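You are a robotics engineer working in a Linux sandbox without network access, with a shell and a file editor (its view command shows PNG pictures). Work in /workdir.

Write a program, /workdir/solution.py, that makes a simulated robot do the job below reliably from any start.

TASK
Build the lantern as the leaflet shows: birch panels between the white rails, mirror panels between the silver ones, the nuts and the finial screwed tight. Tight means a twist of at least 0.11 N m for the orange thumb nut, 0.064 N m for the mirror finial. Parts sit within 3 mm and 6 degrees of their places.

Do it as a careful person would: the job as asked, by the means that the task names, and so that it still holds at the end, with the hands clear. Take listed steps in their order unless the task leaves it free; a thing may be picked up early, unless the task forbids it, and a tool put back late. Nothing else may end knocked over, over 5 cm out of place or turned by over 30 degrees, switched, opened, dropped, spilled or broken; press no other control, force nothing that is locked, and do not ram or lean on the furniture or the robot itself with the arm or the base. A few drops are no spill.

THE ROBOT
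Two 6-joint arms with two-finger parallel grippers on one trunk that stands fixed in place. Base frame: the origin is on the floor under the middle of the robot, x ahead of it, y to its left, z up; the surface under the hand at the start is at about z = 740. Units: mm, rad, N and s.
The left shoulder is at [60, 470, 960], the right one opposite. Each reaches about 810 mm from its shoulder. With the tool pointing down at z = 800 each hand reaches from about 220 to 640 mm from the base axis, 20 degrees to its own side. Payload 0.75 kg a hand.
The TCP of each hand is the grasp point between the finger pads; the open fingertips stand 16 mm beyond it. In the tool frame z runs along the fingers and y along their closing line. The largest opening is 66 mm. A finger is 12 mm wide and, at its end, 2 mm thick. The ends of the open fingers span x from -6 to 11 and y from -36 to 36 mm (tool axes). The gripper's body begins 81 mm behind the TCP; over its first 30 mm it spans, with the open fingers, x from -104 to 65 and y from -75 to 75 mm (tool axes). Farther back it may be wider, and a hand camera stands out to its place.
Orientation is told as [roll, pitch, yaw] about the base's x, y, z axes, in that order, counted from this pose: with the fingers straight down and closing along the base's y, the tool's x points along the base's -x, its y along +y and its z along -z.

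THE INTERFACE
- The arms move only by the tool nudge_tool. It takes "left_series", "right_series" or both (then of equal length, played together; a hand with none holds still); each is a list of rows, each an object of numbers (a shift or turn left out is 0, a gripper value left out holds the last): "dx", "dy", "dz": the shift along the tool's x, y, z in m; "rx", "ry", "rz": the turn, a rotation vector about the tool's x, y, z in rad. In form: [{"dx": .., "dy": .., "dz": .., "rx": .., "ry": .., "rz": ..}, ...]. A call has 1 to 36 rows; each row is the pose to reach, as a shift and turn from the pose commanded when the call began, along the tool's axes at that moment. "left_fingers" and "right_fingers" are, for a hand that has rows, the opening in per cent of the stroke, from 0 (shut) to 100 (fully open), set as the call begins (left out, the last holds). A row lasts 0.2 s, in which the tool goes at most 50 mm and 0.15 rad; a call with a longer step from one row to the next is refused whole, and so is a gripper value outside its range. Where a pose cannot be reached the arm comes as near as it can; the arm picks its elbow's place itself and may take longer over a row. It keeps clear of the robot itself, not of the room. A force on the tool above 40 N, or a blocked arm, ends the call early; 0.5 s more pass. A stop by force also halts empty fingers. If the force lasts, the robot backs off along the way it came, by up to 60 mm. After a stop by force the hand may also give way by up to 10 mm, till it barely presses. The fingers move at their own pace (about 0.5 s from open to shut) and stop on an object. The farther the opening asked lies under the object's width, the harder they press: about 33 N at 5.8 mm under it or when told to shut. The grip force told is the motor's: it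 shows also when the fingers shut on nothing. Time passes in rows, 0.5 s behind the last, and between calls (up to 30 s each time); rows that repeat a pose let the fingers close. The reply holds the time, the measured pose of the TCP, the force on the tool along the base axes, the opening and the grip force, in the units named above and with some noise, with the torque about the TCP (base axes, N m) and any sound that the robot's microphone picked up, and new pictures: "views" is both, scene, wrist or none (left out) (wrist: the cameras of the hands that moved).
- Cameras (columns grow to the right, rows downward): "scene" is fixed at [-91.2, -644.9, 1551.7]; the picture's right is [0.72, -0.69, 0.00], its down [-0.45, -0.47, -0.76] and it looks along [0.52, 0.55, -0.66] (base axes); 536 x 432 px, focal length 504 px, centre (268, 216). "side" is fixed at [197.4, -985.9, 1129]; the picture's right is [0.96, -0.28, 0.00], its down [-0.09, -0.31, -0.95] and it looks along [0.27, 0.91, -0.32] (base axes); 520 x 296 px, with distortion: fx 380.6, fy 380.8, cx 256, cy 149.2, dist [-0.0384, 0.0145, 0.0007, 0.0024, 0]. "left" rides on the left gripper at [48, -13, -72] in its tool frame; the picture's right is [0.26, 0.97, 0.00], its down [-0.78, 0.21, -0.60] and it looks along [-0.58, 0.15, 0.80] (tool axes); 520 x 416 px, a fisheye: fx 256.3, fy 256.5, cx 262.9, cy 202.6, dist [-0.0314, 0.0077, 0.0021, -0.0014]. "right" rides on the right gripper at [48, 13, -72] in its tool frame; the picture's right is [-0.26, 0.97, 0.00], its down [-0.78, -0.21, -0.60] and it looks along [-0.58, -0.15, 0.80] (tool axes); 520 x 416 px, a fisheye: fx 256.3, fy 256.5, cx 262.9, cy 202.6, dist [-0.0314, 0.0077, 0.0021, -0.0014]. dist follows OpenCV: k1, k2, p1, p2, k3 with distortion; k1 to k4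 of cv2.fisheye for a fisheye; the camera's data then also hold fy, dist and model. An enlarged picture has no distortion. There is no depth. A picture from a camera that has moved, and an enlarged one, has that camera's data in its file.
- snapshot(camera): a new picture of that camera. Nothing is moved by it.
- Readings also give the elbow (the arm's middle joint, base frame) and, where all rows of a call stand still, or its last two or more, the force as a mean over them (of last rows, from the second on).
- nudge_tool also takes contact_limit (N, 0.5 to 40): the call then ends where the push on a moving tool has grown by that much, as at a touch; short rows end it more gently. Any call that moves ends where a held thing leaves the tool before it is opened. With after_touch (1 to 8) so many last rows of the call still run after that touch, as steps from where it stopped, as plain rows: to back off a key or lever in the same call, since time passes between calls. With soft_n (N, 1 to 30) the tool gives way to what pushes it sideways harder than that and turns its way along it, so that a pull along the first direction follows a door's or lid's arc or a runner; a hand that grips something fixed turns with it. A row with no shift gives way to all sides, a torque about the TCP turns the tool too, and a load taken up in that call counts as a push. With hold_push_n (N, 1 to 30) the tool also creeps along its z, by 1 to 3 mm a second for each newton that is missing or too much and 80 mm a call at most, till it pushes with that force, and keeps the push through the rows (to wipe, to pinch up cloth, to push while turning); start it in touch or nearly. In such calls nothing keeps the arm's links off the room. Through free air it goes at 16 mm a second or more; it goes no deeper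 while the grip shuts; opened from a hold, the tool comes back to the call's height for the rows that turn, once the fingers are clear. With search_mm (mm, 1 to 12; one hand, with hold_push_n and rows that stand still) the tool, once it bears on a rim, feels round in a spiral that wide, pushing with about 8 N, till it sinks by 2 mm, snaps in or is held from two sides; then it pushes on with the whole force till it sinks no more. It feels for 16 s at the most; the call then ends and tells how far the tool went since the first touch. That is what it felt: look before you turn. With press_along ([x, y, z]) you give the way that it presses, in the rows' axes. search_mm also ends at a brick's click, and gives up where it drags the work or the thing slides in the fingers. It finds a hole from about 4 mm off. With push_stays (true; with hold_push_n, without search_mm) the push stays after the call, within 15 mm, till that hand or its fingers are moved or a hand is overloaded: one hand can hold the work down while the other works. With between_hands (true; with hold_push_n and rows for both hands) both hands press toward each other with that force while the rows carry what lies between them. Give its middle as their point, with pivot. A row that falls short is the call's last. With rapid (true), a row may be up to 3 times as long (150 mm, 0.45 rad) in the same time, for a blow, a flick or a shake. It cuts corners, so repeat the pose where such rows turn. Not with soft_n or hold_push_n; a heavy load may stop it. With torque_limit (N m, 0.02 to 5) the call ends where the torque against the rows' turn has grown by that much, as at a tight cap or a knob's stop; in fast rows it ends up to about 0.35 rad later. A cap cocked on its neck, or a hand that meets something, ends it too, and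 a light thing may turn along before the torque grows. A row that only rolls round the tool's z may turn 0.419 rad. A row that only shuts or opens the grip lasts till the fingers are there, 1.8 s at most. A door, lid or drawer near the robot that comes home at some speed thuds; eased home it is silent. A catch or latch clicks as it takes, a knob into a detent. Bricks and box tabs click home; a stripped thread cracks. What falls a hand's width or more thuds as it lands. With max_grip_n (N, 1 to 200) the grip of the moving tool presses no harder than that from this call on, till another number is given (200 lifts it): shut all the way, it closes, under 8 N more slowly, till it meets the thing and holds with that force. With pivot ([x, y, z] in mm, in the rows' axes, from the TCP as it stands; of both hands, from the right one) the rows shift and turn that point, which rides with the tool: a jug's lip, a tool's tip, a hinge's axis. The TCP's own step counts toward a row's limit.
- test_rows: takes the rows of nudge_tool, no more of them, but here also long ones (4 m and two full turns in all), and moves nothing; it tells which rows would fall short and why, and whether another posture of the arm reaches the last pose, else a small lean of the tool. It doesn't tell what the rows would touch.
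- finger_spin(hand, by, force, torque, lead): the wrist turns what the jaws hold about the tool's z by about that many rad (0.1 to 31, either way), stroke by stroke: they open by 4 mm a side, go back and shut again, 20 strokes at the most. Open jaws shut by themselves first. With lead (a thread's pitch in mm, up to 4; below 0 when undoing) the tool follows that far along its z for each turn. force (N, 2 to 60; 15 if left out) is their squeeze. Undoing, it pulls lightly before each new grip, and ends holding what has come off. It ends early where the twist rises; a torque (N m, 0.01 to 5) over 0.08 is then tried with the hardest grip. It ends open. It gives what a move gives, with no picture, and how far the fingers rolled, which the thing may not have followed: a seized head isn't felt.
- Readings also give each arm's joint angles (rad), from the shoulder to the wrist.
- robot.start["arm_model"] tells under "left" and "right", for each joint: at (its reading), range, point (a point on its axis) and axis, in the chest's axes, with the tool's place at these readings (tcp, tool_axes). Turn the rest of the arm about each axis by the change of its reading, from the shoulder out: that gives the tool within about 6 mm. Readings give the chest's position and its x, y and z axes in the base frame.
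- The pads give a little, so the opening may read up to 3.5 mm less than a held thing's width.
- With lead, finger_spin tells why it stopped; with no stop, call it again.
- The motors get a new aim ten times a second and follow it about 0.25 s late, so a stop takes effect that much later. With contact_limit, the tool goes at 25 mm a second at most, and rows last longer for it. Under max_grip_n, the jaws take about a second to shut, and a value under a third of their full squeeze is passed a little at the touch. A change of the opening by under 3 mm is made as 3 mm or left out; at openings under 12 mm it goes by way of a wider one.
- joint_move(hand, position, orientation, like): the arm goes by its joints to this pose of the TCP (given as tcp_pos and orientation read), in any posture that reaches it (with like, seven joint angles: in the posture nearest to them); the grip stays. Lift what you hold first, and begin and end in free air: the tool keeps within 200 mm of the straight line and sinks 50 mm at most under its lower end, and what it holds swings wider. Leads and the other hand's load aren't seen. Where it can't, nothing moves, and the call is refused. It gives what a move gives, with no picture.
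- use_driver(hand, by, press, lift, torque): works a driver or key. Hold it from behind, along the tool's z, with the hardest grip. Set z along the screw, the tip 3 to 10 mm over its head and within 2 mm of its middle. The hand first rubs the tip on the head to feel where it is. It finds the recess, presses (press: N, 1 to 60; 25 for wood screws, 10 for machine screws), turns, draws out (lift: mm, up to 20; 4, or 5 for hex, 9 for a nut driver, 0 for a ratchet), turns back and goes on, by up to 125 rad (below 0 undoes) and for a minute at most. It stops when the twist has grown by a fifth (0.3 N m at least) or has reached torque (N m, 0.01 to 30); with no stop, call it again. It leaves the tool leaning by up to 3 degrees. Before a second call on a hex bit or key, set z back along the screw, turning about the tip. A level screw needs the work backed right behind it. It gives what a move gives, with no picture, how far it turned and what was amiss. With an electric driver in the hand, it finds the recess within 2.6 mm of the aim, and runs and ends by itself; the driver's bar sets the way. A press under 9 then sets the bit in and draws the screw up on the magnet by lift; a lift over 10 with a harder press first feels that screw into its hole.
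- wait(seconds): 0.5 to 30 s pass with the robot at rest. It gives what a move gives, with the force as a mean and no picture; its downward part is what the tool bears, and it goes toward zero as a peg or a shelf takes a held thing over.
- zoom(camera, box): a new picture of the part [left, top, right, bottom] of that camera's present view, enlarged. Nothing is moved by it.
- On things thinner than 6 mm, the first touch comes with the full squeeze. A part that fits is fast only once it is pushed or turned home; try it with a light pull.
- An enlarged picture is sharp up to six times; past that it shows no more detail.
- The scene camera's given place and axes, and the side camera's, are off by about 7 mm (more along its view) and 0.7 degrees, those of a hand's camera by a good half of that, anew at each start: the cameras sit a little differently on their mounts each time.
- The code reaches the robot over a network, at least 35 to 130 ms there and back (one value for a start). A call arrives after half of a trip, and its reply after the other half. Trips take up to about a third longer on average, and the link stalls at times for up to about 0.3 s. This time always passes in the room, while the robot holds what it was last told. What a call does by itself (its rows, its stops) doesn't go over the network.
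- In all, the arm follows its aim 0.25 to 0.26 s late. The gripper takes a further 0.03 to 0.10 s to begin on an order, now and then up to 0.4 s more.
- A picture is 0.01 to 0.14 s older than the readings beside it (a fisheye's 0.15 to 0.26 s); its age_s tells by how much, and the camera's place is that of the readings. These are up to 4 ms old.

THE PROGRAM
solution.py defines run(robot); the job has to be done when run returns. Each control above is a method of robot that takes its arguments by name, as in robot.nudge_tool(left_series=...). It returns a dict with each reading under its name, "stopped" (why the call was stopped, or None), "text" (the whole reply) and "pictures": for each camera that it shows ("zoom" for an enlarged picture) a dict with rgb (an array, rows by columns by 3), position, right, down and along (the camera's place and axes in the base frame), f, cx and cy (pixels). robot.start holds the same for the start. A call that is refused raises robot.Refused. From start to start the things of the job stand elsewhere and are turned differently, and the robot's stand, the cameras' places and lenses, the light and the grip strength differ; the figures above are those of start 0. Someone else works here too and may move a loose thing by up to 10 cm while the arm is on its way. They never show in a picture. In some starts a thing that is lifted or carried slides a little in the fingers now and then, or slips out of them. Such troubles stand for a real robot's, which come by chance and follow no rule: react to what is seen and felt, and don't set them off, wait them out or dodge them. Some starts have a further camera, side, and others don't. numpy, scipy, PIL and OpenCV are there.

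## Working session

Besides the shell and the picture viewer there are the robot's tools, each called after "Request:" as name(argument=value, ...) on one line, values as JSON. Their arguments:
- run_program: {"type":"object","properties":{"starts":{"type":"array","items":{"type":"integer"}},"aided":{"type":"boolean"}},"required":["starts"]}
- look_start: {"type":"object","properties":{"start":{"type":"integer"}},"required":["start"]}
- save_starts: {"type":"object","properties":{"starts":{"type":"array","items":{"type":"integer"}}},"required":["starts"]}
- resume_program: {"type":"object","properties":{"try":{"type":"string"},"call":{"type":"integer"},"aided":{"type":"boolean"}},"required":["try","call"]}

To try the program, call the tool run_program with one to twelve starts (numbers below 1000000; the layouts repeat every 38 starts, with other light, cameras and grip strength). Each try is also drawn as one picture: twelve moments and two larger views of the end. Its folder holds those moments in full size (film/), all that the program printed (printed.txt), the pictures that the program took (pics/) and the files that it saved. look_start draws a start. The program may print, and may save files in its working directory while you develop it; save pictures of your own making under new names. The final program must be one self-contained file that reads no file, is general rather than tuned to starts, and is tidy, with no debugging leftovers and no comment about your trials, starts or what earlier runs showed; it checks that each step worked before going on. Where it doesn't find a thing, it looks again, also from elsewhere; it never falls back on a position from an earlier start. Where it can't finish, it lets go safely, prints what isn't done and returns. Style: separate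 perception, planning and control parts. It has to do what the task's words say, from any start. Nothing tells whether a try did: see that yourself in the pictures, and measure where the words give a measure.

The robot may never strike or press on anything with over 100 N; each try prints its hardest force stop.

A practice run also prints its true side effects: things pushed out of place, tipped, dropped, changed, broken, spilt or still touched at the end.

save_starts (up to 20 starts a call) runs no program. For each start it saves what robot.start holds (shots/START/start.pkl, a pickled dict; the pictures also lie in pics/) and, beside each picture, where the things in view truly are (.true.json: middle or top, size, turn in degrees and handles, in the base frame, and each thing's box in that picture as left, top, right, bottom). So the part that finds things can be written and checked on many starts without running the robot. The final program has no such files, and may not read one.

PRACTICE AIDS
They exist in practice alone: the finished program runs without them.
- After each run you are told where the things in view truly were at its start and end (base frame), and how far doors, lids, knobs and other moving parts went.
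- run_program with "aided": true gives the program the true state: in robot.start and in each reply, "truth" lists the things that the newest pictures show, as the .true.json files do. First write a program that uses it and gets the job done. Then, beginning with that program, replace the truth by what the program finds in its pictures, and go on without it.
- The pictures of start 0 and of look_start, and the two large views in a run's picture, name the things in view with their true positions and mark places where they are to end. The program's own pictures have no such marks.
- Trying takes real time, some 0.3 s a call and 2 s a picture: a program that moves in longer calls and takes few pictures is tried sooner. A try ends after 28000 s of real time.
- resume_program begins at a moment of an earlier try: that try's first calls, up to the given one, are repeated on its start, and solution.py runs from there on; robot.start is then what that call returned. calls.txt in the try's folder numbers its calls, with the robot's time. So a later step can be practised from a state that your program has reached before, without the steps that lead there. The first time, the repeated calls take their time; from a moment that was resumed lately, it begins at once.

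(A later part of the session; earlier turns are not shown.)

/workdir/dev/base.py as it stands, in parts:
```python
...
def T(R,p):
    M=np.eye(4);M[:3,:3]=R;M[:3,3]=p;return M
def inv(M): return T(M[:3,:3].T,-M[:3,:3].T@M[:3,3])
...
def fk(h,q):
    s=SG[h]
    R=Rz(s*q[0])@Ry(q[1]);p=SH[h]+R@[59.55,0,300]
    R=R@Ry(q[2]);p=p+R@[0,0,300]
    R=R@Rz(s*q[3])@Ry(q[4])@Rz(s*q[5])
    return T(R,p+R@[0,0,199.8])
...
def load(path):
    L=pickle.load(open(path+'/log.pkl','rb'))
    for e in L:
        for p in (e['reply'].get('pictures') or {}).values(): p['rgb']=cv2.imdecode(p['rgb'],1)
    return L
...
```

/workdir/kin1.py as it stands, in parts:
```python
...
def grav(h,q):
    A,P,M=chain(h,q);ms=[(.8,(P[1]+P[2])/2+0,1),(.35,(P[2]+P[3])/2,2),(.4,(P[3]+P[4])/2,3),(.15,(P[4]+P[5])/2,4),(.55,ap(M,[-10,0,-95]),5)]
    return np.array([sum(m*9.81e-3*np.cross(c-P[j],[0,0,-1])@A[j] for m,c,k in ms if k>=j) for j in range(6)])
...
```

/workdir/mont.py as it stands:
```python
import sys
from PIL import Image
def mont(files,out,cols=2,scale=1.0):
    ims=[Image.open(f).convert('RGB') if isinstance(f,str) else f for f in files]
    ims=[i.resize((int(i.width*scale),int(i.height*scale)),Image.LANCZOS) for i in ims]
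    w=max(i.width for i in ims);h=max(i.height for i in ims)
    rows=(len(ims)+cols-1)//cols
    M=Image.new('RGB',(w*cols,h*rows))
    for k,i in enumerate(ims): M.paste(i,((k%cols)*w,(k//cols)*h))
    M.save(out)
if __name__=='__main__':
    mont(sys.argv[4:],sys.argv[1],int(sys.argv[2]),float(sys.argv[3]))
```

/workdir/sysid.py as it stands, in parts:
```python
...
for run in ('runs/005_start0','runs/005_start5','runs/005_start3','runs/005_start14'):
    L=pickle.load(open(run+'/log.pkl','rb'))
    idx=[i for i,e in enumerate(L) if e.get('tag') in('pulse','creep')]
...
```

View /workdir/tmp/a.png

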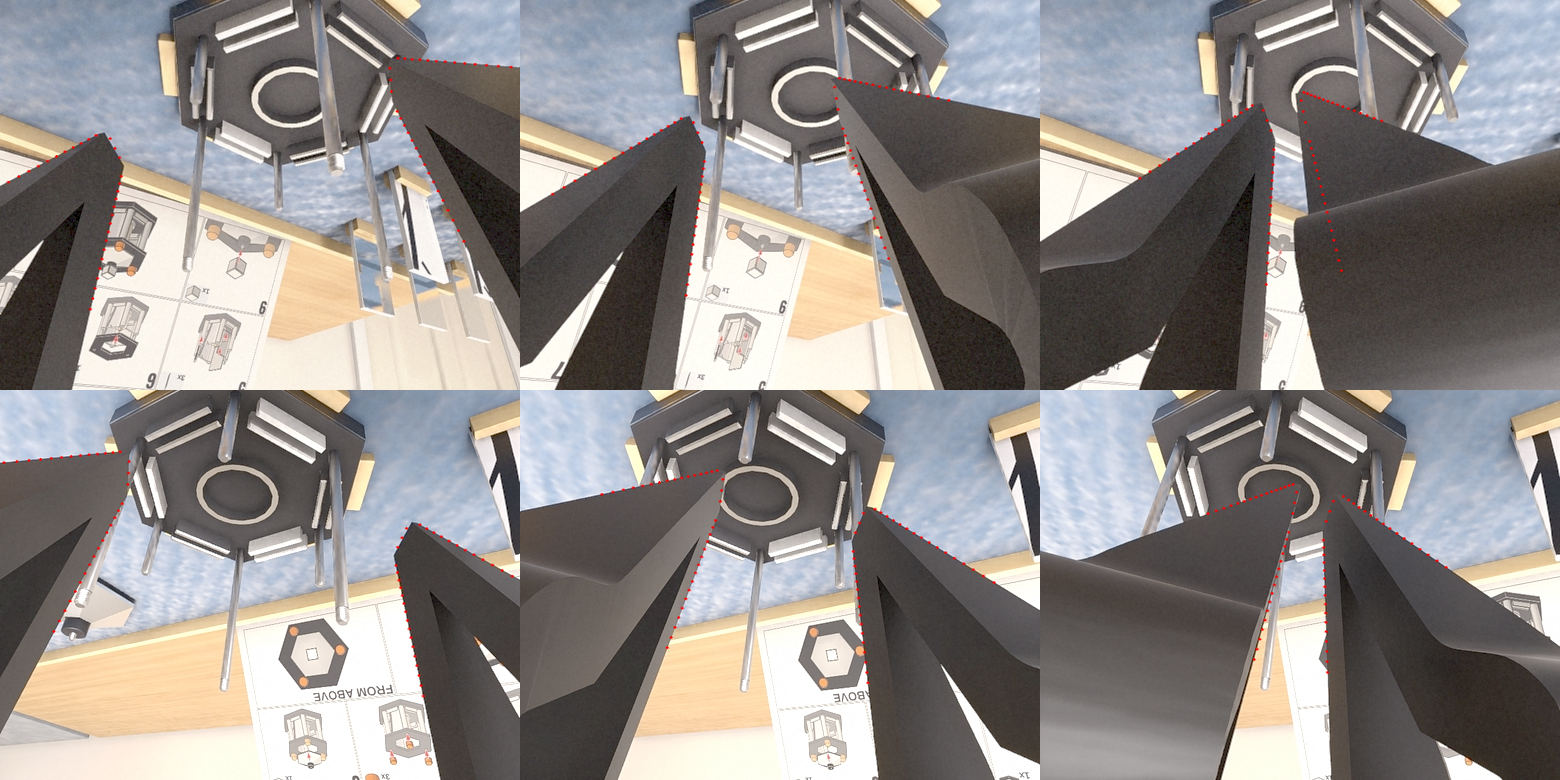

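```bash
mkdir -p /workdir/src; cd /workdir/src
cat > a_geometry.py <<'E'
"""Builds the lantern with two soft arms and their hand cameras.

The file has five parts: geometry, models (of the robot and of the kit),
perception, planning and control; the job itself is at the end.
Units are mm, rad, N and s. A pose is a 4 x 4 matrix; a twist is a shift and a
rotation vector in a pose's own axes.
"""
import itertools
from collections import namedtuple

import cv2
import numpy as np
from scipy.ndimage import gaussian_filter1d, maximum_filter
from scipy.spatial import ConvexHull

DEG = np.pi / 180


# ======================================================================
# Geometry
# ======================================================================

def shift(x=0., y=0., z=0.):
    return np.array([[1., 0, 0, x], [0, 1, 0, y], [0, 0, 1, z], [0, 0, 0, 1]])


def turn_x(angle):
    c, s = np.cos(angle), np.sin(angle)
    return np.array([[1., 0, 0, 0], [0, c, -s, 0], [0, s, c, 0], [0, 0, 0, 1]])


def turn_y(angle):
    c, s = np.cos(angle), np.sin(angle)
    return np.array([[c, 0, s, 0], [0, 1., 0, 0], [-s, 0, c, 0], [0, 0, 0, 1]])


def turn_z(angle):
    c, s = np.cos(angle), np.sin(angle)
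    return np.array([[c, -s, 0, 0], [s, c, 0, 0], [0, 0, 1., 0], [0, 0, 0, 1]])


def from_twist(twist):
    pose = shift(*twist[:3])
    pose[:3, :3] = cv2.Rodrigues(np.array(twist[3:], float))[0]
    return pose


def to_twist(pose):
    """The shift and the rotation vector of a pose, exact also for tiny turns."""
    r = pose[:3, :3]
    sine = np.array([r[2, 1] - r[1, 2], r[0, 2] - r[2, 0], r[1, 0] - r[0, 1]]) / 2
    size, cosine = np.linalg.norm(sine), (np.trace(r) - 1) / 2
    if cosine < -0.999:
        return np.r_[pose[:3, 3], cv2.Rodrigues(r.copy())[0].ravel()]
    return np.r_[pose[:3, 3], sine * np.arctan2(size, cosine) / max(size, 1e-12)]


def inverse(pose):
    result = np.eye(4)
    result[:3, :3] = pose[:3, :3].T
    result[:3, 3] = -pose[:3, :3].T @ pose[:3, 3]
    return result


def adjoint(pose):
    """Carries a twist from a pose's own axes to those that the pose is given in."""
    result = np.zeros((6, 6))
    result[:3, :3] = result[3:, 3:] = pose[:3, :3]
    result[:3, 3:] = np.cross(pose[:3, 3], pose[:3, :3].T).T
    return result


def carry(pose, cov):
    """Carries the covariance of a twist as `adjoint` carries the twist."""
    a = adjoint(pose)
    return a @ cov @ a.T


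def spread(shifts, turns):
    """The covariance of a twist from its deviations in mm and in degrees."""
    return np.diag(np.r_[np.ones(3) * shifts, np.ones(3) * turns * DEG] ** 2)


def apply(pose, points):
    return np.asarray(points, float) @ pose[:3, :3].T + pose[:3, 3]


def blend(start, end, share):
    return start @ from_twist(to_twist(inverse(start) @ end) * share)


def gap(a, b):
    """How far two poses are apart: distance and angle."""
    twist = to_twist(inverse(a) @ b)
    return np.linalg.norm(twist[:3]), np.linalg.norm(twist[3:])


def heading(vector):
    return np.arctan2(vector[1], vector[0])


def corners(count, radius, z, start=0.):
    angles = start + np.arange(count) * 2 * np.pi / count
    return np.c_[radius * np.cos(angles), radius * np.sin(angles), np.full(count, float(z))]


def prism(count, radius, low, high, start=0.):
    return np.vstack([corners(count, radius, low, start), corners(count, radius, high, start)])


def box(xs, ys, zs):
    return np.array(list(itertools.product(xs, ys, zs)), float)


class Solids:
    """A set of convex bodies, each given by its corners and kept as its planes."""

    PLANES = 14

    def __init__(self, planes, points):
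        self.planes, self.points = planes, points

    @classmethod
    def of(cls, hulls):
        planes = [np.unique(ConvexHull(h).equations.round(5), axis=0) for h in hulls]
        return cls(np.array([np.resize(p, (cls.PLANES, 4)) for p in planes]), np.vstack(hulls))

    @classmethod
    def join(cls, sets):
        return cls(np.concatenate([s.planes for s in sets]), np.vstack([s.points for s in sets]))

    def at(self, pose):
        return Solids(self.planes @ inverse(pose), apply(pose, self.points))

    def grown(self, margin):
        return Solids(self.planes - [0, 0, 0, margin], self.points)

    def distance(self, points):
        """A lower bound of each point's distance from the nearest body."""
        heights = self.planes.reshape(-1, 4) @ np.c_[points, np.ones(len(points))].T
        return heights.reshape(-1, self.PLANES, len(points)).max(1).min(0)

    def hide(self, eye, points):
        """Which of the points lie behind a body, seen from the eye."""
        start = (self.planes @ np.r_[eye, 1.]).astype(np.float32)[..., None]
        rate = (self.planes[..., :3] @ (points - eye).T).astype(np.float32)
        cross = -start / np.where(np.abs(rate) < 1e-6, 1e-6, rate)
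        enter = np.where(rate <= -1e-6, cross, 0).max(1)
        leave = np.where(rate > -1e-6, cross, 1).min(1)
        return ((enter < np.minimum(leave, 1)) & (enter > 0)).any(0)
E
cat > b_robot.py <<'E'


# ======================================================================
# Models: the robot
# ======================================================================

SIDES = ("left", "right")
SIGN = {"left": -1., "right": 1.}
SHOULDER = {side: np.array([60., -470 * SIGN[side], 960]) for side in SIDES}
ELBOW_OFFSET, LINK, HAND = 59.55, 300., 199.8
JOINT_LOW = np.array([-2.9, -1.7, 0.5, -2.9, 0.25, -2.9])
JOINT_HIGH = np.array([2.9, 1.17, 2.8, 2.9, 2.1, 2.9])
TOOL_DOWN = np.diag([-1., 1., -1., 1.])
STROKE = 66.
FINGERTIP = 16.


def lean(azimuth, tilt, roll=0.):
    """The tool's orientation with the fingers tilted from straight down toward an azimuth."""
    return turn_z(azimuth) @ turn_y(-tilt) @ TOOL_DOWN @ turn_z(roll)


def chain(side, q):
    """The joints' axes, a point on each, and the pose of the tool."""
    sign = SIGN[side]
    steps = (turn_z(sign * q[0]), turn_y(q[1]), shift(ELBOW_OFFSET, 0, LINK) @ turn_y(q[2]),
             shift(z=LINK) @ turn_z(sign * q[3]), turn_y(q[4]), turn_z(sign * q[5]))
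    pose, axes, points = shift(*SHOULDER[side]), [], []
    for step, column in zip(steps, (2, 1, 1, 2, 1, 2)):
        pose = pose @ step
        axes.append(pose[:3, column] * (sign if column == 2 else 1))
        points.append(pose[:3, 3])
    return np.array(axes), np.array(points), pose @ shift(z=HAND)


def forward(side, q):
    return chain(side, q)[2]


def jacobian(side, q):
    """The tool's twist, in its own axes, for a turn of each joint."""
    axes, points, tool = chain(side, q)
    return np.r_[(np.cross(axes, tool[:3, 3] - points) @ tool[:3, :3]).T, (axes @ tool[:3, :3]).T]


def backward(side, tool):
    """The joint angles for a pose of the tool, elbow up; None out of reach."""
    wrist = tool[:3, 3] - HAND * tool[:3, 2] - SHOULDER[side]
    upper, kink = np.hypot(ELBOW_OFFSET, LINK), np.arctan2(ELBOW_OFFSET, LINK)
    cosine = (wrist @ wrist - upper ** 2 - LINK ** 2) / (2 * upper * LINK)
    if abs(cosine) > 1:
        return None
    bend, waist = np.arccos(cosine), heading(wrist)
    shoulder = (np.arctan2(np.hypot(*wrist[:2]), wrist[2]) - kink
                - np.arctan2(LINK * np.sin(bend), upper + LINK * cosine))
    rest = (turn_z(waist) @ turn_y(shoulder + bend + kink)).T @ tool
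    sign = SIGN[side]
    return np.array([sign * waist, shoulder, bend + kink, sign * heading(rest[:2, 2]),
                     np.arccos(np.clip(rest[2, 2], -1, 1)), sign * np.arctan2(rest[2, 1], -rest[2, 0])])


def weight_torques(side, q):
    """The torque (N m) that the arm's own weight puts on each joint."""
    axes, points, tool = chain(side, q)
    elbow, wrist = points[2], points[3]
    masses = np.array([0, 0.8, 0.35, 0.4, 0.15, 0.55])
    centres = np.array([points[0], (points[0] + elbow) / 2, elbow + (wrist - elbow) / 3,
                        elbow + (wrist - elbow) * 5 / 6, apply(tool, [0, 0, -147]), apply(tool, [-10, 0, -95])])
    beyond = np.cumsum(masses[::-1])[::-1, None]
    moments = np.cumsum((masses[:, None] * centres)[::-1], axis=0)[::-1] - beyond * points
    return 9.81e-3 * (moments[:, 0] * axes[:, 1] - moments[:, 1] * axes[:, 0])


def camera_mount(side):
    """Where a hand's camera is meant to sit in the tool's axes."""
    sign = SIGN[side]
    mount = shift(48.5, 13 * sign, -72)
    mount[:3, :3] = [[-.2549 * sign, -.776, -.5771], [.967, -.2038 * sign, -.153 * sign], [0, -.597, .8022]]
    u, _, v = np.linalg.svd(mount[:3, :3])
    mount[:3, :3] = u @ v
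    return mount


FINGER = Solids.of([np.vstack([box((-1.5, 8.5), (0, 2), (16,)), box((-23, 21), (5.5, 28), (-45,))]),
                    box((-26, 31), (0, 28), (-81, -38))])
PALM = {side: Solids.of([box((-35, 30), (-75, 75), (-110, -81)),
                         box((30, 66), (13 * SIGN[side] - 13, 13 * SIGN[side] + 13), (-102, -76)),
                         box((-112, -30), (-25, 25), (-147, -98)),
                         box((-35, 35), (-45, 45), (-235, -110))]) for side in SIDES}


def fingers(opening):
    one = FINGER.at(shift(y=opening / 2))
    return Solids.join([one, one.at(np.diag([1., -1, 1, 1]))])


def hand_solids(side, opening):
    return Solids.join([fingers(opening), PALM[side]])
E
python3 - <<'E'
import os;os.chdir('/workdir')
exec(open('kin1.py').read().split("if __name__")[0])
q=np.array([.7,.4,1.2,.3,1.1,.5]);g=grav('left',q);F=fk('left',q)
exec(open('src/a_geometry.py').read()+open('src/b_robot.py').read())
print(g,weight_torques('left',q),abs(F-forward('left',q)).max(),backward('left',F))
import timeit
for f in ('forward("left",q)','backward("left",F)','weight_torques("left",q)','jacobian("left",q)','hand_solids("left",30)','to_twist(F)','adjoint(F)'): print(f,timeit.timeit(f,globals=globals(),number=1000))
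print([len(np.unique(p,axis=0)) for p in FINGER.planes])
E
```

```text
[ 0.    6.82  3.7  -0.14  0.3   0.02] [-0.    6.82  3.7  -0.14  0.3   0.02] 0.0 [0.7 0.4 1.2 0.3 1.1 0.5]
forward("left",q) 0.08420684300017456
backward("left",F) 0.05015993599954527
weight_torques("left",q) 0.12612681500013423
jacobian("left",q) 0.13776749599946925
hand_solids("left",30) 0.0738005980001617
to_twist(F) 0.027799722999588994
adjoint(F) 0.034623637999175116
[6, 6]
```

```bash
cd /workdir/src
cat > c_edges.py <<'E'


# ======================================================================
# Models: edges
#
# An edge point is a row of place (3), tangent (3), outward direction (3) and
# shade: 1 where the thing is brighter than what lies outside, -1 where it is
# darker, 0 where it may be either.
# ======================================================================

def line(start, end, outward, shade=0, step=3.):
    start, end = np.array(start, float), np.array(end, float)
    length = np.linalg.norm(end - start)
    count = max(2, int(round(length / step)))
    places = start + np.outer((np.arange(count) + 0.7) / (count + 0.4), end - start)
    return np.c_[places, np.tile(np.r_[(end - start) / length, outward, shade], (count, 1))]


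def circle(radius, z, shade=0, count=24):
    """The rim of a disc or, with a negative radius, of a hole."""
    out = corners(count, 1., 0., np.pi / count)
    return np.c_[out * abs(radius) + [0, 0, z], -out[:, 1], out[:, 0], out[:, 2],
                 out * np.sign(radius), np.full(count, shade)]


def polygon(points, shade=0, step=3., hole=False):
    """The rim of a level face whose corners go anticlockwise."""
    return np.vstack([line(a, b, np.cross(b - a, [0, 0, -1 if hole else 1]) / np.linalg.norm(b - a), shade, step)
                      for a, b in zip(points, np.roll(points, -1, axis=0))])


def flanks(eye, radius, low, high, shade=0, centre=(0., 0.), step=3.):
    """The two outlines of an upright cylinder as an eye sees them."""
    away = np.array(centre) - eye[:2]
    half = np.arccos(min(radius / np.linalg.norm(away), 0.99))
    outs = [np.array([np.cos(a), np.sin(a)]) for a in (heading(-away) + half, heading(-away) - half)]
    return np.vstack([line((*(centre + radius * o), low), (*(centre + radius * o), high), (*o, 0), shade, step)
                      for o in outs])


def moved(edges, pose):
    turn = pose[:3, :3].T
    return np.c_[apply(pose, edges[:, :3]), edges[:, 3:6] @ turn, edges[:, 6:9] @ turn, edges[:, 9]]


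def finger_edges(opening):
    """The outline of both fingers' ends as the hand's own camera sees it."""
    upper, lower = np.array([8.4, 0.68, FINGERTIP]), np.array([-0.98, 0., FINGERTIP - 2.33])
    one = np.vstack([line(upper, upper + (6.95, 16.16, -36), (0, 1, .3), -1, 2.),
                     line(lower, lower + (-12.96, 3.56, -36), (-1, -1, 0), -1, 2.),
                     line(upper, lower, (0, -1, .5), -1, 2.)])
    one = moved(one, shift(y=opening / 2))
    return np.vstack([one, moved(one, np.diag([1., -1, 1, 1]))])
E
cat > e_vision.py <<'E'


# ======================================================================
# Perception: pictures, and fitting a model's edges to them
# ======================================================================

class View:
    """A picture with its camera's pose, that pose's covariance and what may hide things in it."""

    FISHEYE_EDGE = 1.03

    def __init__(self, picture, pose=None, cov=None, blockers=None):
        self.rgb = cv2.GaussianBlur(picture["rgb"].astype(np.float32), (0, 0), 0.7)
        self.focal = np.array([picture["f"], picture.get("fy", picture["f"])])
        self.centre = np.array([picture["cx"], picture["cy"]]) - 0.5
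        self.bend = picture["dist"] if picture.get("model") == "fisheye" else None
        self.pose, self.cov, self.blockers = pose, cov, blockers

    @property
    def eye(self):
        return self.pose[:3, 3]

    def pixels(self, local):
        """Where points given in the camera's axes lie in the picture."""
        if self.bend is None:
            return local[..., :2] / np.maximum(local[..., 2:], 1e-3) * self.focal + self.centre
        radius = np.maximum(np.hypot(local[..., 0], local[..., 1]), 1e-9)
        angle = np.arctan2(radius, local[..., 2])
        bent = angle * np.polyval([*self.bend[3::-1], 1.], angle ** 2)
        return local[..., :2] * (bent / radius)[..., None] * self.focal + self.centre

    def covers(self, pixels, margin=4):
        size = np.array(self.rgb.shape[1::-1])
        inside = ((pixels > margin) & (pixels < size - 1 - margin)).all(-1)
        if self.bend is not None:
            inside &= np.linalg.norm((pixels - self.centre) / self.focal, axis=-1) < self.FISHEYE_EDGE
        return inside

    def sample(self, pixels):
        pixels = np.clip(pixels, -9, 9999).astype(np.float32)
        return cv2.remap(self.rgb, pixels[..., 0], pixels[..., 1], cv2.INTER_LINEAR,
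                         borderMode=cv2.BORDER_REPLICATE)

    def sees(self, points):
        seen = self.covers(self.pixels(apply(inverse(self.pose), points)))
        if self.blockers is not None and seen.any():
            seen[seen] = ~self.blockers.hide(self.eye, points[seen])
        return seen

    def colours(self, points):
        """The colours at those of the points that are in sight."""
        points = points[self.sees(points)]
        if not len(points):
            return np.zeros((0, 3))
        return self.sample(self.pixels(apply(inverse(self.pose), points))[None])[0]


class Trace:
    """How strong an edge there is along the normal of each of a model's edge points."""

    STEP = 0.5

    def __init__(self, view, pose, edges, cov, least=2.):
        to_camera = inverse(view.pose) @ pose
        local, turn = apply(to_camera, edges[:, :3]), to_camera[:3, :3]
        self.pixels = view.pixels(local)
        rates = np.stack([view.pixels(local + 0.01 * axis) - self.pixels for axis in turn.T], 2) / 0.01
        along = np.einsum("nij,nj->ni", rates, edges[:, 3:6])
        along /= np.linalg.norm(along, axis=1, keepdims=True) + 1e-9
        normal = along[:, ::-1] * [1, -1]
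        normal *= np.where(np.einsum("ni,nij,nj->n", normal, rates, edges[:, 6:9]) < 0, -1, 1)[:, None]
        slope = np.einsum("ni,nij->nj", normal, rates)
        self.normal = normal
        self.jacobian = np.c_[slope, np.cross(edges[:, :3], slope)]
        self.scale = np.median(np.linalg.norm(slope, axis=1))
        deviation = np.sqrt(np.einsum("ni,ij,nj->n", self.jacobian, cov, self.jacobian))
        self.reach = float(np.clip(3 * np.percentile(deviation, 90), least, 60))
        steps = np.arange(-np.ceil(self.reach) - 1.5, np.ceil(self.reach) + 1.6, self.STEP)
        spots = self.pixels[:, None] + steps[:, None] * normal[:, None]
        colours = sum(view.sample(spots + aside * along[:, None]) for aside in (-1.5, 0, 1.5)) / 3
        drop, shade = colours[:, :-2] - colours[:, 2:], edges[:, 9:]
        contrast = np.where(shade == 0, np.sqrt((drop ** 2).mean(2)), drop @ np.float32([.5, .3, .2]) * shade)
        brightness = colours[:, 1:-1].mean(2)
        self.strength = np.maximum(contrast, 0) * np.sqrt(150 / (brightness + 30))
        self.offsets = steps[1:-1]

    def appeal(self, blur):
        """Between 0 and 1 for each point and offset: is there an edge about here?"""
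        score = self.strength ** 2 / (self.strength ** 2 + 7. ** 2)
        width = max(1, int(blur / self.STEP))
        score = gaussian_filter1d(maximum_filter(score, (1, width)), blur / self.STEP / 2, axis=1)
        return score - score.mean(1, keepdims=True)

    def nearest(self):
        """The offset and the weight of the most likely edge for each point."""
        left, middle, right = self.strength[:, :-2], self.strength[:, 1:-1], self.strength[:, 2:]
        peaks = (middle >= left) & (middle > right) & (middle > 2.5)
        offsets = self.offsets[1:-1]
        score = np.where(peaks, np.sqrt(middle) * np.exp(-0.5 * (offsets / (0.7 * self.reach)) ** 2), 0)
        best = np.arange(len(score)), score.argmax(1)
        curve = np.minimum(left[best] - 2 * middle[best] + right[best], -1e-6)
        offset = offsets[best[1]] + np.clip(0.5 * (left[best] - right[best]) / curve, -1, 1) * self.STEP
        return offset, np.where(score[best] > 0, np.minimum(middle[best] / 12, 1), 0)


Fit = namedtuple("Fit", "pose cov information match count")


def visible_edges(model, pose, view):
    eye = apply(inverse(pose), view.eye)
    edges = model.edges(eye)
    if model.solids is not None:
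        edges = edges[~model.solids.grown(-0.4).hide(eye, edges[:, :3])]
    return edges[view.sees(apply(pose, edges[:, :3]))]


def best_twist(traces, cov):
    """The twist under which the edges are best met, by a sampling search that narrows down."""
    random = np.random.default_rng(0)
    prior = np.linalg.inv(cov)
    mean, scatter = np.zeros(6), cov * 1.5
    for share in (5, 7, 10, 14, 20):
        twists = mean + random.standard_normal((500, 6)) @ np.linalg.cholesky(scatter).T
        twists[0] = mean
        score = -0.5 * np.einsum("ni,ij,nj->n", twists, prior, twists)
        for trace in traces:
            appeal = trace.appeal(max(1.5, trace.reach / share))
            columns = np.rint((trace.jacobian @ twists.T - trace.offsets[0]) / trace.STEP).astype(int)
            columns = np.clip(columns, 0, appeal.shape[1] - 1)
            score += 0.4 * np.take_along_axis(appeal, columns, 1).sum(0)
        best = twists[np.argsort(-score)[:25]]
        mean, scatter = best[:8].mean(0), np.cov(best.T) * 1.3 + scatter * 0.08
    return mean


def fit(model, guess, cov, views):
    """The pose near a guess at which a model's edges lie best on the views' edges.

    Each view's camera may be off by its own covariance. The result also tells the share of
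    the edge points in sight that met an edge, and how many there were.
    """
    prior = np.linalg.inv(cov)
    shown = [(view, visible_edges(model, guess, view)) for view in views]
    shown = [(view, edges) for view, edges in shown if len(edges) >= 6]
    if not shown:
        return Fit(guess, cov, np.zeros((6, 6)), 0., 0)
    doubts = [carry(inverse(guess) @ view.pose, view.cov) + spread(1e-3, 1e-4) for view, _ in shown]
    traces = [Trace(view, guess, edges, cov + doubt, 4.) for (view, edges), doubt in zip(shown, doubts)]
    pose = guess @ from_twist(best_twist(traces, cov))
    widest = max(trace.reach for trace in traces)
    own = [np.zeros(6) for _ in shown]
    for round_, reach in enumerate((np.clip(widest / 5, 3.5, 8), 3.5, 2.5, 2.)):
        if round_ in (0, 2):
            sights = [visible_edges(model, pose, view) for view, _ in shown]
        found = []
        for index, (view, _) in enumerate(shown):
            if len(sights[index]):
                trace = Trace(view, pose @ from_twist(own[index]), sights[index], np.zeros((6, 6)), reach)
                offset, weight = trace.nearest()
                found.append((index, trace, offset + trace.jacobian @ own[index], weight))
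        step, away = np.zeros(6), to_twist(inverse(guess) @ pose)
        for tolerance in (reach / 2, reach / 3, reach / 4):
            information, pull, couplings = np.zeros((6, 6)), np.zeros(6), []
            for index, trace, offset, weight in found:
                noise = max(tolerance, 0.5, 0.12 * trace.scale)
                rest = offset - trace.jacobian @ (step + own[index])
                weighted = trace.jacobian.T * (0.3 * weight / noise ** 2 / (1 + (rest / noise) ** 2 / 2) ** 2)
                hessian, gradient = weighted @ trace.jacobian, weighted @ offset
                gain = np.linalg.inv(hessian + np.linalg.inv(doubts[index]))
                information += hessian - hessian @ gain @ hessian
                pull += gradient - hessian @ gain @ gradient
                couplings.append((index, gain @ gradient, gain @ hessian))
            step = np.linalg.solve(information + prior, pull - prior @ away)
            for index, alone, shared in couplings:
                own[index] = alone - shared @ step
        pose = pose @ from_twist(step)
    met = [(weight > 0.25) & (np.abs(offset - trace.jacobian @ (step + own[index])) < max(0.9, 0.25 * trace.scale))
           for index, trace, offset, weight in found]
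    met = np.concatenate(met) if met else np.zeros(1)
    information = (information + information.T) / 2
    return Fit(pose, np.linalg.inv(information + prior), information, met.mean(), len(met))
E
cat > f_calibration.py <<'E'


# ======================================================================
# Perception: where the hands and their cameras truly are
# ======================================================================

class Calibration:
    """Links the joints' readings to the world, whose axes are those of the lantern's base.

    For each arm it holds the readings' offsets, how far the links sag under their weight and
    how the camera sits; and it holds where the base stands. All follow by least squares from
    pictures of the base and of the fingers.
    """

    SAG = np.array([0., 0., 0., 0., 0., 0.])
    ARM_DOUBT = np.r_[[0.06] * 6, 1e-5, 1.5e-3, 2e-3, 8e-3, 8e-3, 1e-3, [5.] * 3, [0.5 * DEG] * 3]
    BASE_DOUBT = np.array([60., 60., 4., 10 * DEG])
    JOINT_NOISE = 0.8e-3

    def __init__(self, base):
        arm = np.r_[np.zeros(6), self.SAG, np.zeros(6)]
        self.start = np.r_[arm, arm, base[:3, 3], heading(base[:2, 0])]
        self.prior = np.diag(np.r_[self.ARM_DOUBT, self.ARM_DOUBT, self.BASE_DOUBT] ** -2.)
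        self.base_sights, self.finger_sights = [], []
        self._adopt(self.start.copy(), np.linalg.inv(self.prior))

    def _adopt(self, values, cov):
        self.values, self.cov = values, cov
        self.root = inverse(shift(*values[36:39]) @ turn_z(values[39]))
        self.mount = {side: camera_mount(side) @ from_twist(values[self._slots(side)][12:]) for side in SIDES}

    @staticmethod
    def _slots(side):
        return slice(0, 18) if side == "left" else slice(18, 36)

    def _error(self, side, q):
        values = self.values[self._slots(side)]
        return values[:6] + values[6:12] * weight_torques(side, q)

    def tool(self, side, q):
        return self.root @ forward(side, q + self._error(side, q))

    def camera(self, side, q):
        return self.tool(side, q) @ self.mount[side]

    def shoulder(self, side):
        return apply(self.root, SHOULDER[side])

    def readings(self, side, tool):
        """The joints' readings with which the tool truly is at a pose; None if there are none."""
        true = backward(side, inverse(self.root) @ tool)
        if true is None:
            return None
        return true - self._error(side, true - self.values[self._slots(side)][:6])

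    def _linearised(self, side, q):
        """The camera's pose, how its twist follows the values, and the noise of that twist."""
        camera = self.camera(side, q)
        joints = adjoint(inverse(self.mount[side])) @ jacobian(side, q + self._error(side, q))
        slopes = np.zeros((6, len(self.values)))
        slopes[:, self._slots(side)] = np.c_[joints, joints * weight_torques(side, q), np.eye(6)]
        to_camera = adjoint(inverse(camera))
        slopes[:, 36:39] = -to_camera[:, :3] @ self.root[:3, :3]
        slopes[:, 39] = -to_camera[:, 5]
        return camera, slopes, joints @ joints.T * self.JOINT_NOISE ** 2 + spread(0.15, 0.03)

    def camera_cov(self, side, q):
        _, slopes, noise = self._linearised(side, q)
        return slopes @ self.cov @ slopes.T + noise

    def saw_base(self, side, q, camera, information):
        """Takes in a camera's pose in the world, with the information of its twist."""
        self.base_sights.append((side, q, camera, information))
        self.solve()

    def saw_fingers(self, side, mount, information):
        self.finger_sights.append((side, mount, information))
        self.solve()

    def solve(self):
        for _ in range(6):
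            hessian, gradient = self.prior.copy(), self.prior @ (self.start - self.values)
            terms = []
            for side, q, seen, information in self.base_sights:
                camera, slopes, noise = self._linearised(side, q)
                terms.append((to_twist(inverse(camera) @ seen), slopes, information, noise))
            for side, seen, information in self.finger_sights:
                slopes = np.zeros((6, len(self.values)))
                slopes[:, self._slots(side)][:, 12:] = np.eye(6)
                terms.append((to_twist(inverse(self.mount[side]) @ seen), slopes, information, spread(0.1, 0.1)))
            for miss, slopes, information, noise in terms:
                weight = np.linalg.solve(np.eye(6) + information @ noise, information)
                unexplained = np.linalg.solve(np.eye(6) + weight @ slopes @ self.cov @ slopes.T, weight)
                weight = weight / (1 + miss @ unexplained @ miss / 30)
                hessian += slopes.T @ weight @ slopes
                gradient += slopes.T @ weight @ miss
            step = np.linalg.solve(hessian, gradient)
            self._adopt(self.values + step, np.linalg.inv(hessian))
            if step @ hessian @ step < 4:
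                break
E
cd /workdir; python3 - <<'E'
import sys; sys.path.insert(0,'dev')
from base import *
L=load('runs/005_start5')
for i,e in enumerate(L[:38]):
    print(i,e['name'],e.get('hand'),list((e['reply'].get('pictures') or {})),end='; ')
p=L[3]['reply']['pictures']['right'];print({k:v for k,v in p.items() if k!='rgb'})
print(L[3]['reply']['text'])
print(L[3]['reply'].keys())
E
```

```text
0 start None ['scene', 'right', 'left', 'side']; 1 joint_move left []; 2 joint_move right []; 3 nudge_tool right ['right']; 4 nudge_tool right ['right']; 5 nudge_tool right []; 6 nudge_tool right ['right']; 7 nudge_tool right []; 8 nudge_tool right ['right']; 9 nudge_tool right []; 10 nudge_tool right ['right']; 11 nudge_tool right ['right']; 12 nudge_tool right ['right']; 13 nudge_tool right []; 14 zoom right ['zoom']; 15 nudge_tool right []; 16 zoom right ['zoom']; 17 nudge_tool right []; 18 zoom right ['zoom']; 19 nudge_tool right []; 20 nudge_tool right []; 21 nudge_tool left ['left']; 22 nudge_tool left ['left']; 23 nudge_tool left []; 24 nudge_tool left ['left']; 25 nudge_tool left []; 26 nudge_tool left ['left']; 27 nudge_tool left []; 28 nudge_tool left ['left']; 29 nudge_tool left ['left']; 30 nudge_tool left ['left']; 31 nudge_tool left []; 32 zoom left ['zoom']; 33 nudge_tool left []; 34 zoom left ['zoom']; 35 nudge_tool left []; 36 zoom left ['zoom']; 37 nudge_tool left []; {'position': array([ 420.6,  -74.6, 1015.1]), 'right': array([-0.53,  0.85,  0.04]), 'down': array([0.61, 0.35, 0.71]), 'along': array([ 0.58,  0.4 , -0.7 ]), 'f': 256.3, 'cx': 262.9, 'cy': 202.6, 'fy': 256.5, 'dist': array([-0.03,  0.01,  0.  , -0.  ]), 'model': 'fisheye', 'age_s': 0.225}
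t: 5.2
left_tcp_pos: [329.6, 329.1, 1023.1]
left_orientation: [-0.002, 0.023, -0.525]
left_force: [3.9, -3.3, 1.2]
left_mean force: [4.62, -2.87, 1.33]
left_wrist_torque: [0.07, 0.18, 0.03]
left_gripper_width: 66.0
left_finger_force: 0.1
left_joint angles: [0.482, -0.157, 0.0, 1.871, 0.0, 1.452, -0.045]
left_elbow: [71.0, 463.9, 1266.0]
right_tcp_pos: [469.9, -40.8, 951.2]
right_orientation: [0.002, -0.154, 0.815]
right_force: [-11.5, -11.5, -3.4]
right_mean force: [-9.58, -9.57, -3.19]
right_wrist_torque: [0.21, -0.09, 0.0]
right_gripper_width: 66.0
right_finger_force: 0.0
right_joint angles: [0.808, 0.853, 0.0, 0.597, 0.002, 1.538, -0.009]
right_elbow: [242.9, -277.9, 1111.8]
right joints allow a turn about the tool's z of: [2.967, -2.967]
chest position: [0.0, -0.1, 960.0]
chest axes: [[1.0, 0.0, 0.0], [0.0, 1.0, 0.0], [0.0, 0.0, 1.0]]
dict_keys(['stopped', 'text', 't', 'left_tcp_pos', 'left_orientation', 'left_force', 'left_mean force', 'left_wrist_torque', 'left_gripper_width', 'left_finger_force', 'left_joint angles', 'left_elbow', 'right_tcp_pos', 'right_orientation', 'right_force', 'right_mean force', 'right_wrist_torque', 'right_gripper_width', 'right_finger_force', 'right_joint angles', 'right_elbow', "right joints allow a turn about the tool's z of", 'chest position', 'chest axes', 'truth', 'pictures'])
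```

```bash
cd /workdir/src
python3 - <<'E'
s=open('a_geometry.py').read()
s=s.replace('''    PLANES = 14

''','')
s=s.replace('''        planes = [np.unique(ConvexHull(h).equations.round(5), axis=0) for h in hulls]
        return cls(np.array([np.resize(p, (cls.PLANES, 4)) for p in planes]), np.vstack(hulls))
''','''        return cls.join([cls(np.unique(ConvexHull(h).equations.round(4), axis=0)[None], h) for h in hulls])
''')
s=s.replace('''        return cls(np.concatenate([s.planes for s in sets]), np.vstack([s.points for s in sets]))
''','''        slots = np.arange(max(s.planes.shape[1] for s in sets))
        return cls(np.concatenate([s.planes[:, slots % s.planes.shape[1]] for s in sets]),
                   np.vstack([s.points for s in sets]))
''')
s=s.replace("heights.reshape(-1, self.PLANES, len(points))","heights.reshape(*self.planes.shape[:2], -1)")
s=s.replace('''class Solids:''','''def surface(hull, step=5.):
    """Points spread over a convex body's surface."""
    points = []
    for a, b, c in hull[ConvexHull(hull).simplices]:
        count = int(max(np.linalg.norm([a - b, b - c, c - a], axis=1)) / step * 2) + 1
        u, v = np.mgrid[:count + 1, :count + 1].reshape(2, -1, 1) / count
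        points.append((a + u * (b - a) + v * (c - a))[(u + v).ravel() < 1.001])
    points = np.vstack([hull, *points])
    return points[np.unique(np.floor(points / step), axis=0, return_index=True)[1]]


class Solids:''')
open('a_geometry.py','w').write(s)
E
cat > d_kit.py <<'E'


# ======================================================================
# Models: the kit
#
# A part's axes have their origin in the middle of its underside. The base's
# are the world's: side k faces k * 60 degrees, and rod k stands 30 degrees
# further on. The even rods are the long, threaded ones.
# ======================================================================

SCALE = 1.008
PLATE_RADIUS, PLATE_TOP = 83. * SCALE, 14.
RAILS = np.array([(49.59, 53.37), (58.52, 62.32)]) * SCALE
SLOT = RAILS.mean()
RAIL_HALF, RAIL_TOP = 20.97 * SCALE, 14 + 11.5 * SCALE
RING, RING_TOP = np.array([21.98, 25.9]) * SCALE, 14 + 8.73 * SCALE
ROD_CIRCLE, ROD_RADIUS = 64.61 * SCALE, 3.
ROD_TOPS = (14 + 111.2 * SCALE, 14 + 50.46 * SCALE) * 3
RODS = corners(6, ROD_CIRCLE, 0., 30 * DEG)


class Model:
    """A thing's shape: convex bodies, lasting edges, and upright cylinders whose outlines show."""

    def __init__(self, hulls, edges, cylinders=()):
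        self.solids = Solids.of(hulls) if hulls else None
        self.skin = np.vstack([surface(h) for h in hulls]) if hulls else None
        self.lasting, self.cylinders = np.vstack(edges), cylinders

    def edges(self, eye):
        return np.vstack([self.lasting] + [flanks(eye, **cylinder) for cylinder in self.cylinders])


def rail_hulls(side):
    return [apply(turn_z(side * 60 * DEG), box(rail, (-RAIL_HALF, RAIL_HALF), (PLATE_TOP, RAIL_TOP)))
            for rail in RAILS]


def rod_outline(rod, low=PLATE_TOP + 12, high=None):
    return dict(radius=ROD_RADIUS, low=low, high=high or ROD_TOPS[rod] - 2, centre=RODS[rod, :2], step=6.)


def base_model(rods):
    hulls = [prism(6, PLATE_RADIUS, 0, PLATE_TOP, 30 * DEG), prism(12, RING[1], PLATE_TOP, RING_TOP)]
    edges = [circle(-RING[0], RING_TOP, 1, 36), circle(RING[1], RING_TOP, 1, 36),
             polygon(corners(6, PLATE_RADIUS, PLATE_TOP, 30 * DEG), step=6.)]
    for side in range(6):
        hulls += rail_hulls(side)
        for near, far in RAILS:
            top = np.array([(near, -RAIL_HALF), (far, -RAIL_HALF), (far, RAIL_HALF), (near, RAIL_HALF)])
            edges.append(moved(polygon(np.c_[top, [RAIL_TOP] * 4], 1, 5.), turn_z(side * 60 * DEG)))
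        if rods:
            hulls.append(prism(6, ROD_RADIUS, PLATE_TOP, ROD_TOPS[side]) + RODS[side])
    return Model(hulls, edges, [rod_outline(rod) for rod in range(6) if rods])


BASE, BARE_BASE = base_model(rods=True), base_model(rods=False)
E
cat > g_finding.py <<'E'


# ======================================================================
# Perception: finding things
# ======================================================================

def overhead(view, height, xs, ys):
    """A view redrawn as a map of a level plane, x along the rows, and where that map is valid."""
    points = np.stack(np.broadcast_arrays(xs[:, None], ys[None, :], float(height)), -1)
    pixels = view.pixels(apply(inverse(view.pose), points))
    valid = view.covers(pixels)
    if view.blockers is not None:
        coarse = points[::4, ::4]
        hidden = view.blockers.hide(view.eye, coarse.reshape(-1, 3)).reshape(coarse.shape[:2])
        valid &= cv2.resize(cv2.dilate(hidden.astype(np.uint8), None), valid.shape[::-1]) == 0
    return view.sample(pixels), valid


def base_candidates(view, level):
    """Poses at which the base's bright rails and ring seem to lie, the likeliest first."""
    step = 1.5
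    grid = np.arange(-300, 300, step)
    xs, ys = grid + view.eye[0], grid + view.eye[1]
    colours, valid = overhead(view, level + RAIL_TOP, xs, ys)
    ridges = cv2.morphologyEx(colours.min(2), cv2.MORPH_TOPHAT, np.ones((7, 7), np.uint8)) * valid
    ridges = cv2.GaussianBlur(np.sqrt(ridges), (0, 0), 1.)
    x, y = np.mgrid[-48:49, -48:49] * step
    found = []
    for scale, yaw in itertools.product((0.88, 0.94, 1., 1.06, 1.12), np.arange(-30, 30, 6) * DEG):
        radius, angle = np.hypot(x, y) / scale, (np.arctan2(y, x) - yaw + 30 * DEG) % (60 * DEG) - 30 * DEG
        out, along = radius * np.cos(angle), np.abs(radius * np.sin(angle))
        shape = (radius > RING[0]) & (radius < RING[1])
        for near, far in RAILS:
            shape |= (out > near) & (out < far) & (along < RAIL_HALF)
        scores = cv2.matchTemplate(ridges, cv2.GaussianBlur(shape.astype(np.float32), (0, 0), 1.), cv2.TM_CCOEFF_NORMED)
        row, column = np.unravel_index(scores.argmax(), scores.shape)
        middle = np.array([xs[row + 48], ys[column + 48], level + RAIL_TOP])
        found.append((scores.max(), shift(*view.eye + (middle - view.eye) / scale - [0, 0, RAIL_TOP]) @ turn_z(yaw)))
    return [pose for _, pose in sorted(found, key=lambda entry: -entry[0])[:4]]


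def find_base(view, level):
    """The base's pose in a view whose camera pose is only roughly known; None if it isn't seen."""
    fits = [fit(BARE_BASE, pose, spread((2, 2, 8), (5, 5, 3)), [view]) for pose in base_candidates(view, level)]
    best = max(fits, key=lambda result: result.match * result.count)
    best = fit(BARE_BASE, best.pose, spread((1, 1, 4), 2), [view])
    return best.pose if best.match > 0.5 and best.count > 150 else None


def long_rods_swapped(views):
    """Whether the long rods stand where the model has the short ones."""
    evidence = np.zeros(2)
    for view, rod in itertools.product(views, range(6)):
        edges = flanks(view.eye, **rod_outline(rod, ROD_TOPS[1] + 6, ROD_TOPS[0] - 2))
        edges = edges[view.sees(edges[:, :3])]
        if len(edges):
            appeal = Trace(view, np.eye(4), edges, np.zeros((6, 6)), 8.).appeal(2.)
            evidence[rod % 2] += appeal[:, appeal.shape[1] // 2].sum()
    return evidence[1] > evidence[0], evidence


def white_sides(views):
    """The three sides with white rails: their flanks are light, the silver ones mirror the dark plate."""
    shades = [[], []]
    for view, side in itertools.product(views, range(6)):
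        eye = apply(turn_z(-side * 60 * DEG), view.eye)
        face, out = (RAILS[1, 1], 1) if eye[0] > SLOT else (RAILS[0, 0], -1)
        if abs(eye[0] - face) > 0.3 * eye[2]:
            spots = box([face + 0.5 * out], np.linspace(-15, 15, 7), [(PLATE_TOP + RAIL_TOP) / 2])
            shades[side % 2] += list(view.colours(apply(turn_z(side * 60 * DEG), spots)).mean(1))
    print([np.percentile(s,[25,50,75]) for s in shades])
    return list(range(int(np.median(shades[1]) > np.median(shades[0])), 6, 2))
E
cd /workdir; cat > dev/lib.py <<'E'
import glob,pickle,time,sys,os
SRC=''.join(open(f).read() for f in sorted(glob.glob('/workdir/src/[a-z]_*.py')))
for a in sys.argv[1:]:
    if a.startswith('SCALE='): SRC=SRC.replace('SCALE = 1.008',a)
open('/workdir/tmp/all.py','w').write(SRC)
exec(compile(SRC,'/workdir/tmp/all.py','exec'))
np.set_printoptions(precision=2,suppress=True,linewidth=170)
from PIL import Image
sys.path.insert(0,'/workdir')
from mont import mont
def oldload(path):
    L=pickle.load(open(path+'/log.pkl','rb'))
    for e in L:
        for p in (e['reply'].get('pictures') or {}).values(): p['rgb']=cv2.imdecode(p['rgb'],1)
    return L
def draw(view,model,pose,sc=1.,im=None,col=(255,0,0),gamma=1.):
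    if im is None: im=cv2.resize((255*(view.rgb/255)**gamma).clip(0,255).astype(np.uint8),None,fx=sc,fy=sc,interpolation=cv2.INTER_CUBIC)
    if model is None: return im
    E=visible_edges(model,pose,view)
    for u in (view.pixels(apply(inverse(view.pose)@pose,E[:,:3]))+.5)*sc-.5:
        cv2.circle(im,(int(u[0]*16),int(u[1]*16)),10,col,-1,cv2.LINE_AA,4)
    return im
def sheet(ims,cols=3,sc=1,out='/workdir/tmp/a.png'): mont([Image.fromarray(i) for i in ims],out,cols,sc)
E
cat > t1.py <<'E'
exec(open('dev/lib.py').read())
from scipy.spatial.transform import Rotation
def fuse(r,side):
    q=np.delete(r[side+'_joint angles'],2);M=shift(*r[side+'_tcp_pos']);M[:3,:3]=Rotation.from_euler('xyz',r[side+'_orientation']).as_matrix();M=M@TOOL_DOWN
    W=np.r_[[1/.17]*3,[1/.0008]*3];J=jacobian(side,q)*W[:,None];e=to_twist(inverse(forward(side,q))@M)*W
    return q+np.linalg.solve(J.T@J+np.eye(6)/.0006**2,J.T@e)
out={}
for run in ('runs/005_start0','runs/005_start5','runs/005_start3','runs/005_start14'):
    L=oldload(run);cal=None;views=[];t0=time.process_time()
    for side in ('right','left'):
        P=[(e['reply']['pictures'][side],fuse(e['reply'],side),e['reply'][side+'_gripper_width']) for e in L[1:40] if side in (e['reply'].get('pictures') or {})]
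        for k,(p,q,w) in enumerate(P):
            tool=forward(side,q) if cal is None else cal.tool(side,q)
            v=View(p,tool@camera_mount(side) if cal is None else cal.camera(side,q),np.zeros((6,6)),fingers(w).grown(5).at(tool))
            if k==0:
                B=find_base(v,750 if cal is None else 0);print(run,side,None if B is None else to_twist(B))
                if cal is None:
                    B0=shift(B[0,3],B[1,3],750)@turn_z(heading(B[:2,0])+60*DEG);cal=Calibration(B0);B=B@turn_z(60*DEG)
                f=fit(BARE_BASE,B,spread(1,1),[v])
            else:
                f=fit(BARE_BASE,np.eye(4),carry(v.pose,cal.camera_cov(side,q)),[v])
            cam=inverse(f.pose)@v.pose;A=adjoint(cam)
            pre=to_twist(cal.camera(side,q)@inverse(cam))
            if f.match>.4: cal.saw_base(side,q,cam,A.T@f.information@A)
            post=to_twist(cal.camera(side,q)@inverse(cam))
            print('  %.2f %d'%(f.match,f.count),pre[:3],pre[3:]/DEG,post[:3],post[3:]/DEG)
            v.pose=cam;v.blockers=fingers(w).grown(5).at(cam@inverse(cal.mount[side]));views.append(v)
    print(to_twist(inverse(cal.root)),cal.values[:6]*1e3,cal.values[18:24]*1e3,cal.values[12:15],cal.values[30:33],cal.values[6:12]*1e3,cal.values[24:30]*1e3)
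    print(long_rods_swapped(views),white_sides(views),time.process_time()-t0)
    out[run]=cal.base_sights
pickle.dump(out,open('tmp/sights.pkl','wb'))
E
python3 t1.py
```

```text
runs/005_start0 right NoneTraceback (most recent call last):
  File "/workdir/t1.py", line 18, in <module>
    B0=shift(B[0,3],B[1,3],750)@turn_z(heading(B[:2,0])+60*DEG);cal=Calibration(B0);B=B@turn_z(60*DEG)
             ~^^^^^
TypeError: 'NoneType' object is not subscriptable
```

```bash
cd /workdir; cat > t2.py <<'E'
exec(open('t1.py').read().split("out={}")[0])
ims=[]
for run in ('runs/005_start0','runs/005_start5','runs/005_start14'):
    L=oldload(run);side='right';e=L[3];p=e['reply']['pictures'][side];q=fuse(e['reply'],side);tool=forward(side,q)
    v=View(p,tool@camera_mount(side),np.zeros((6,6)),fingers(66).grown(5).at(tool))
    C=base_candidates(v,750)
    for c in C:
        f=fit(BARE_BASE,c,spread((2,2,8),(5,5,3)),[v]);g=fit(BARE_BASE,f.pose,spread((1,1,4),2),[v]);print(to_twist(c),f.match,f.count,g.match)
    ims.append(draw(v,BARE_BASE,C[0],1.5));ims.append(draw(v,BARE_BASE,f.pose,1.5))
sheet(ims,2)
E
python3 t2.py
```

```text
[106.5  -56.   717.29   0.     0.    -0.52] 0.0 0 0.0
[ 225.82 -159.98  717.29    0.      0.     -0.42] 0.0 0 0.0
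[116.73 -61.12 717.29   0.     0.    -0.31] 0.0 0 0.0
[123.55 -67.94 717.29   0.     0.    -0.21] 0.0 0 0.0
[ 391.16 -311.8   717.36    0.      0.     -0.52] 0.0 0 0.0
[193.43  -8.39 717.36   0.     0.    -0.42] 0.0 0 0.0
[ 355.36 -204.41  717.36    0.      0.     -0.31] 0.0 0 0.0
[253.09 -61.23 717.36   0.     0.    -0.1 ] 0.0 0 0.0
[180.91 -88.19 717.33   0.     0.    -0.52] 0.0 0 0.0
[172.39 -79.67 717.33   0.     0.    -0.42] 0.0 0 0.0
[ 199.66 -105.24  717.33    0.      0.     -0.31] 0.0 0 0.0
[184.32 -91.6  717.33   0.     0.    -0.21] 0.0 0 0.0
```

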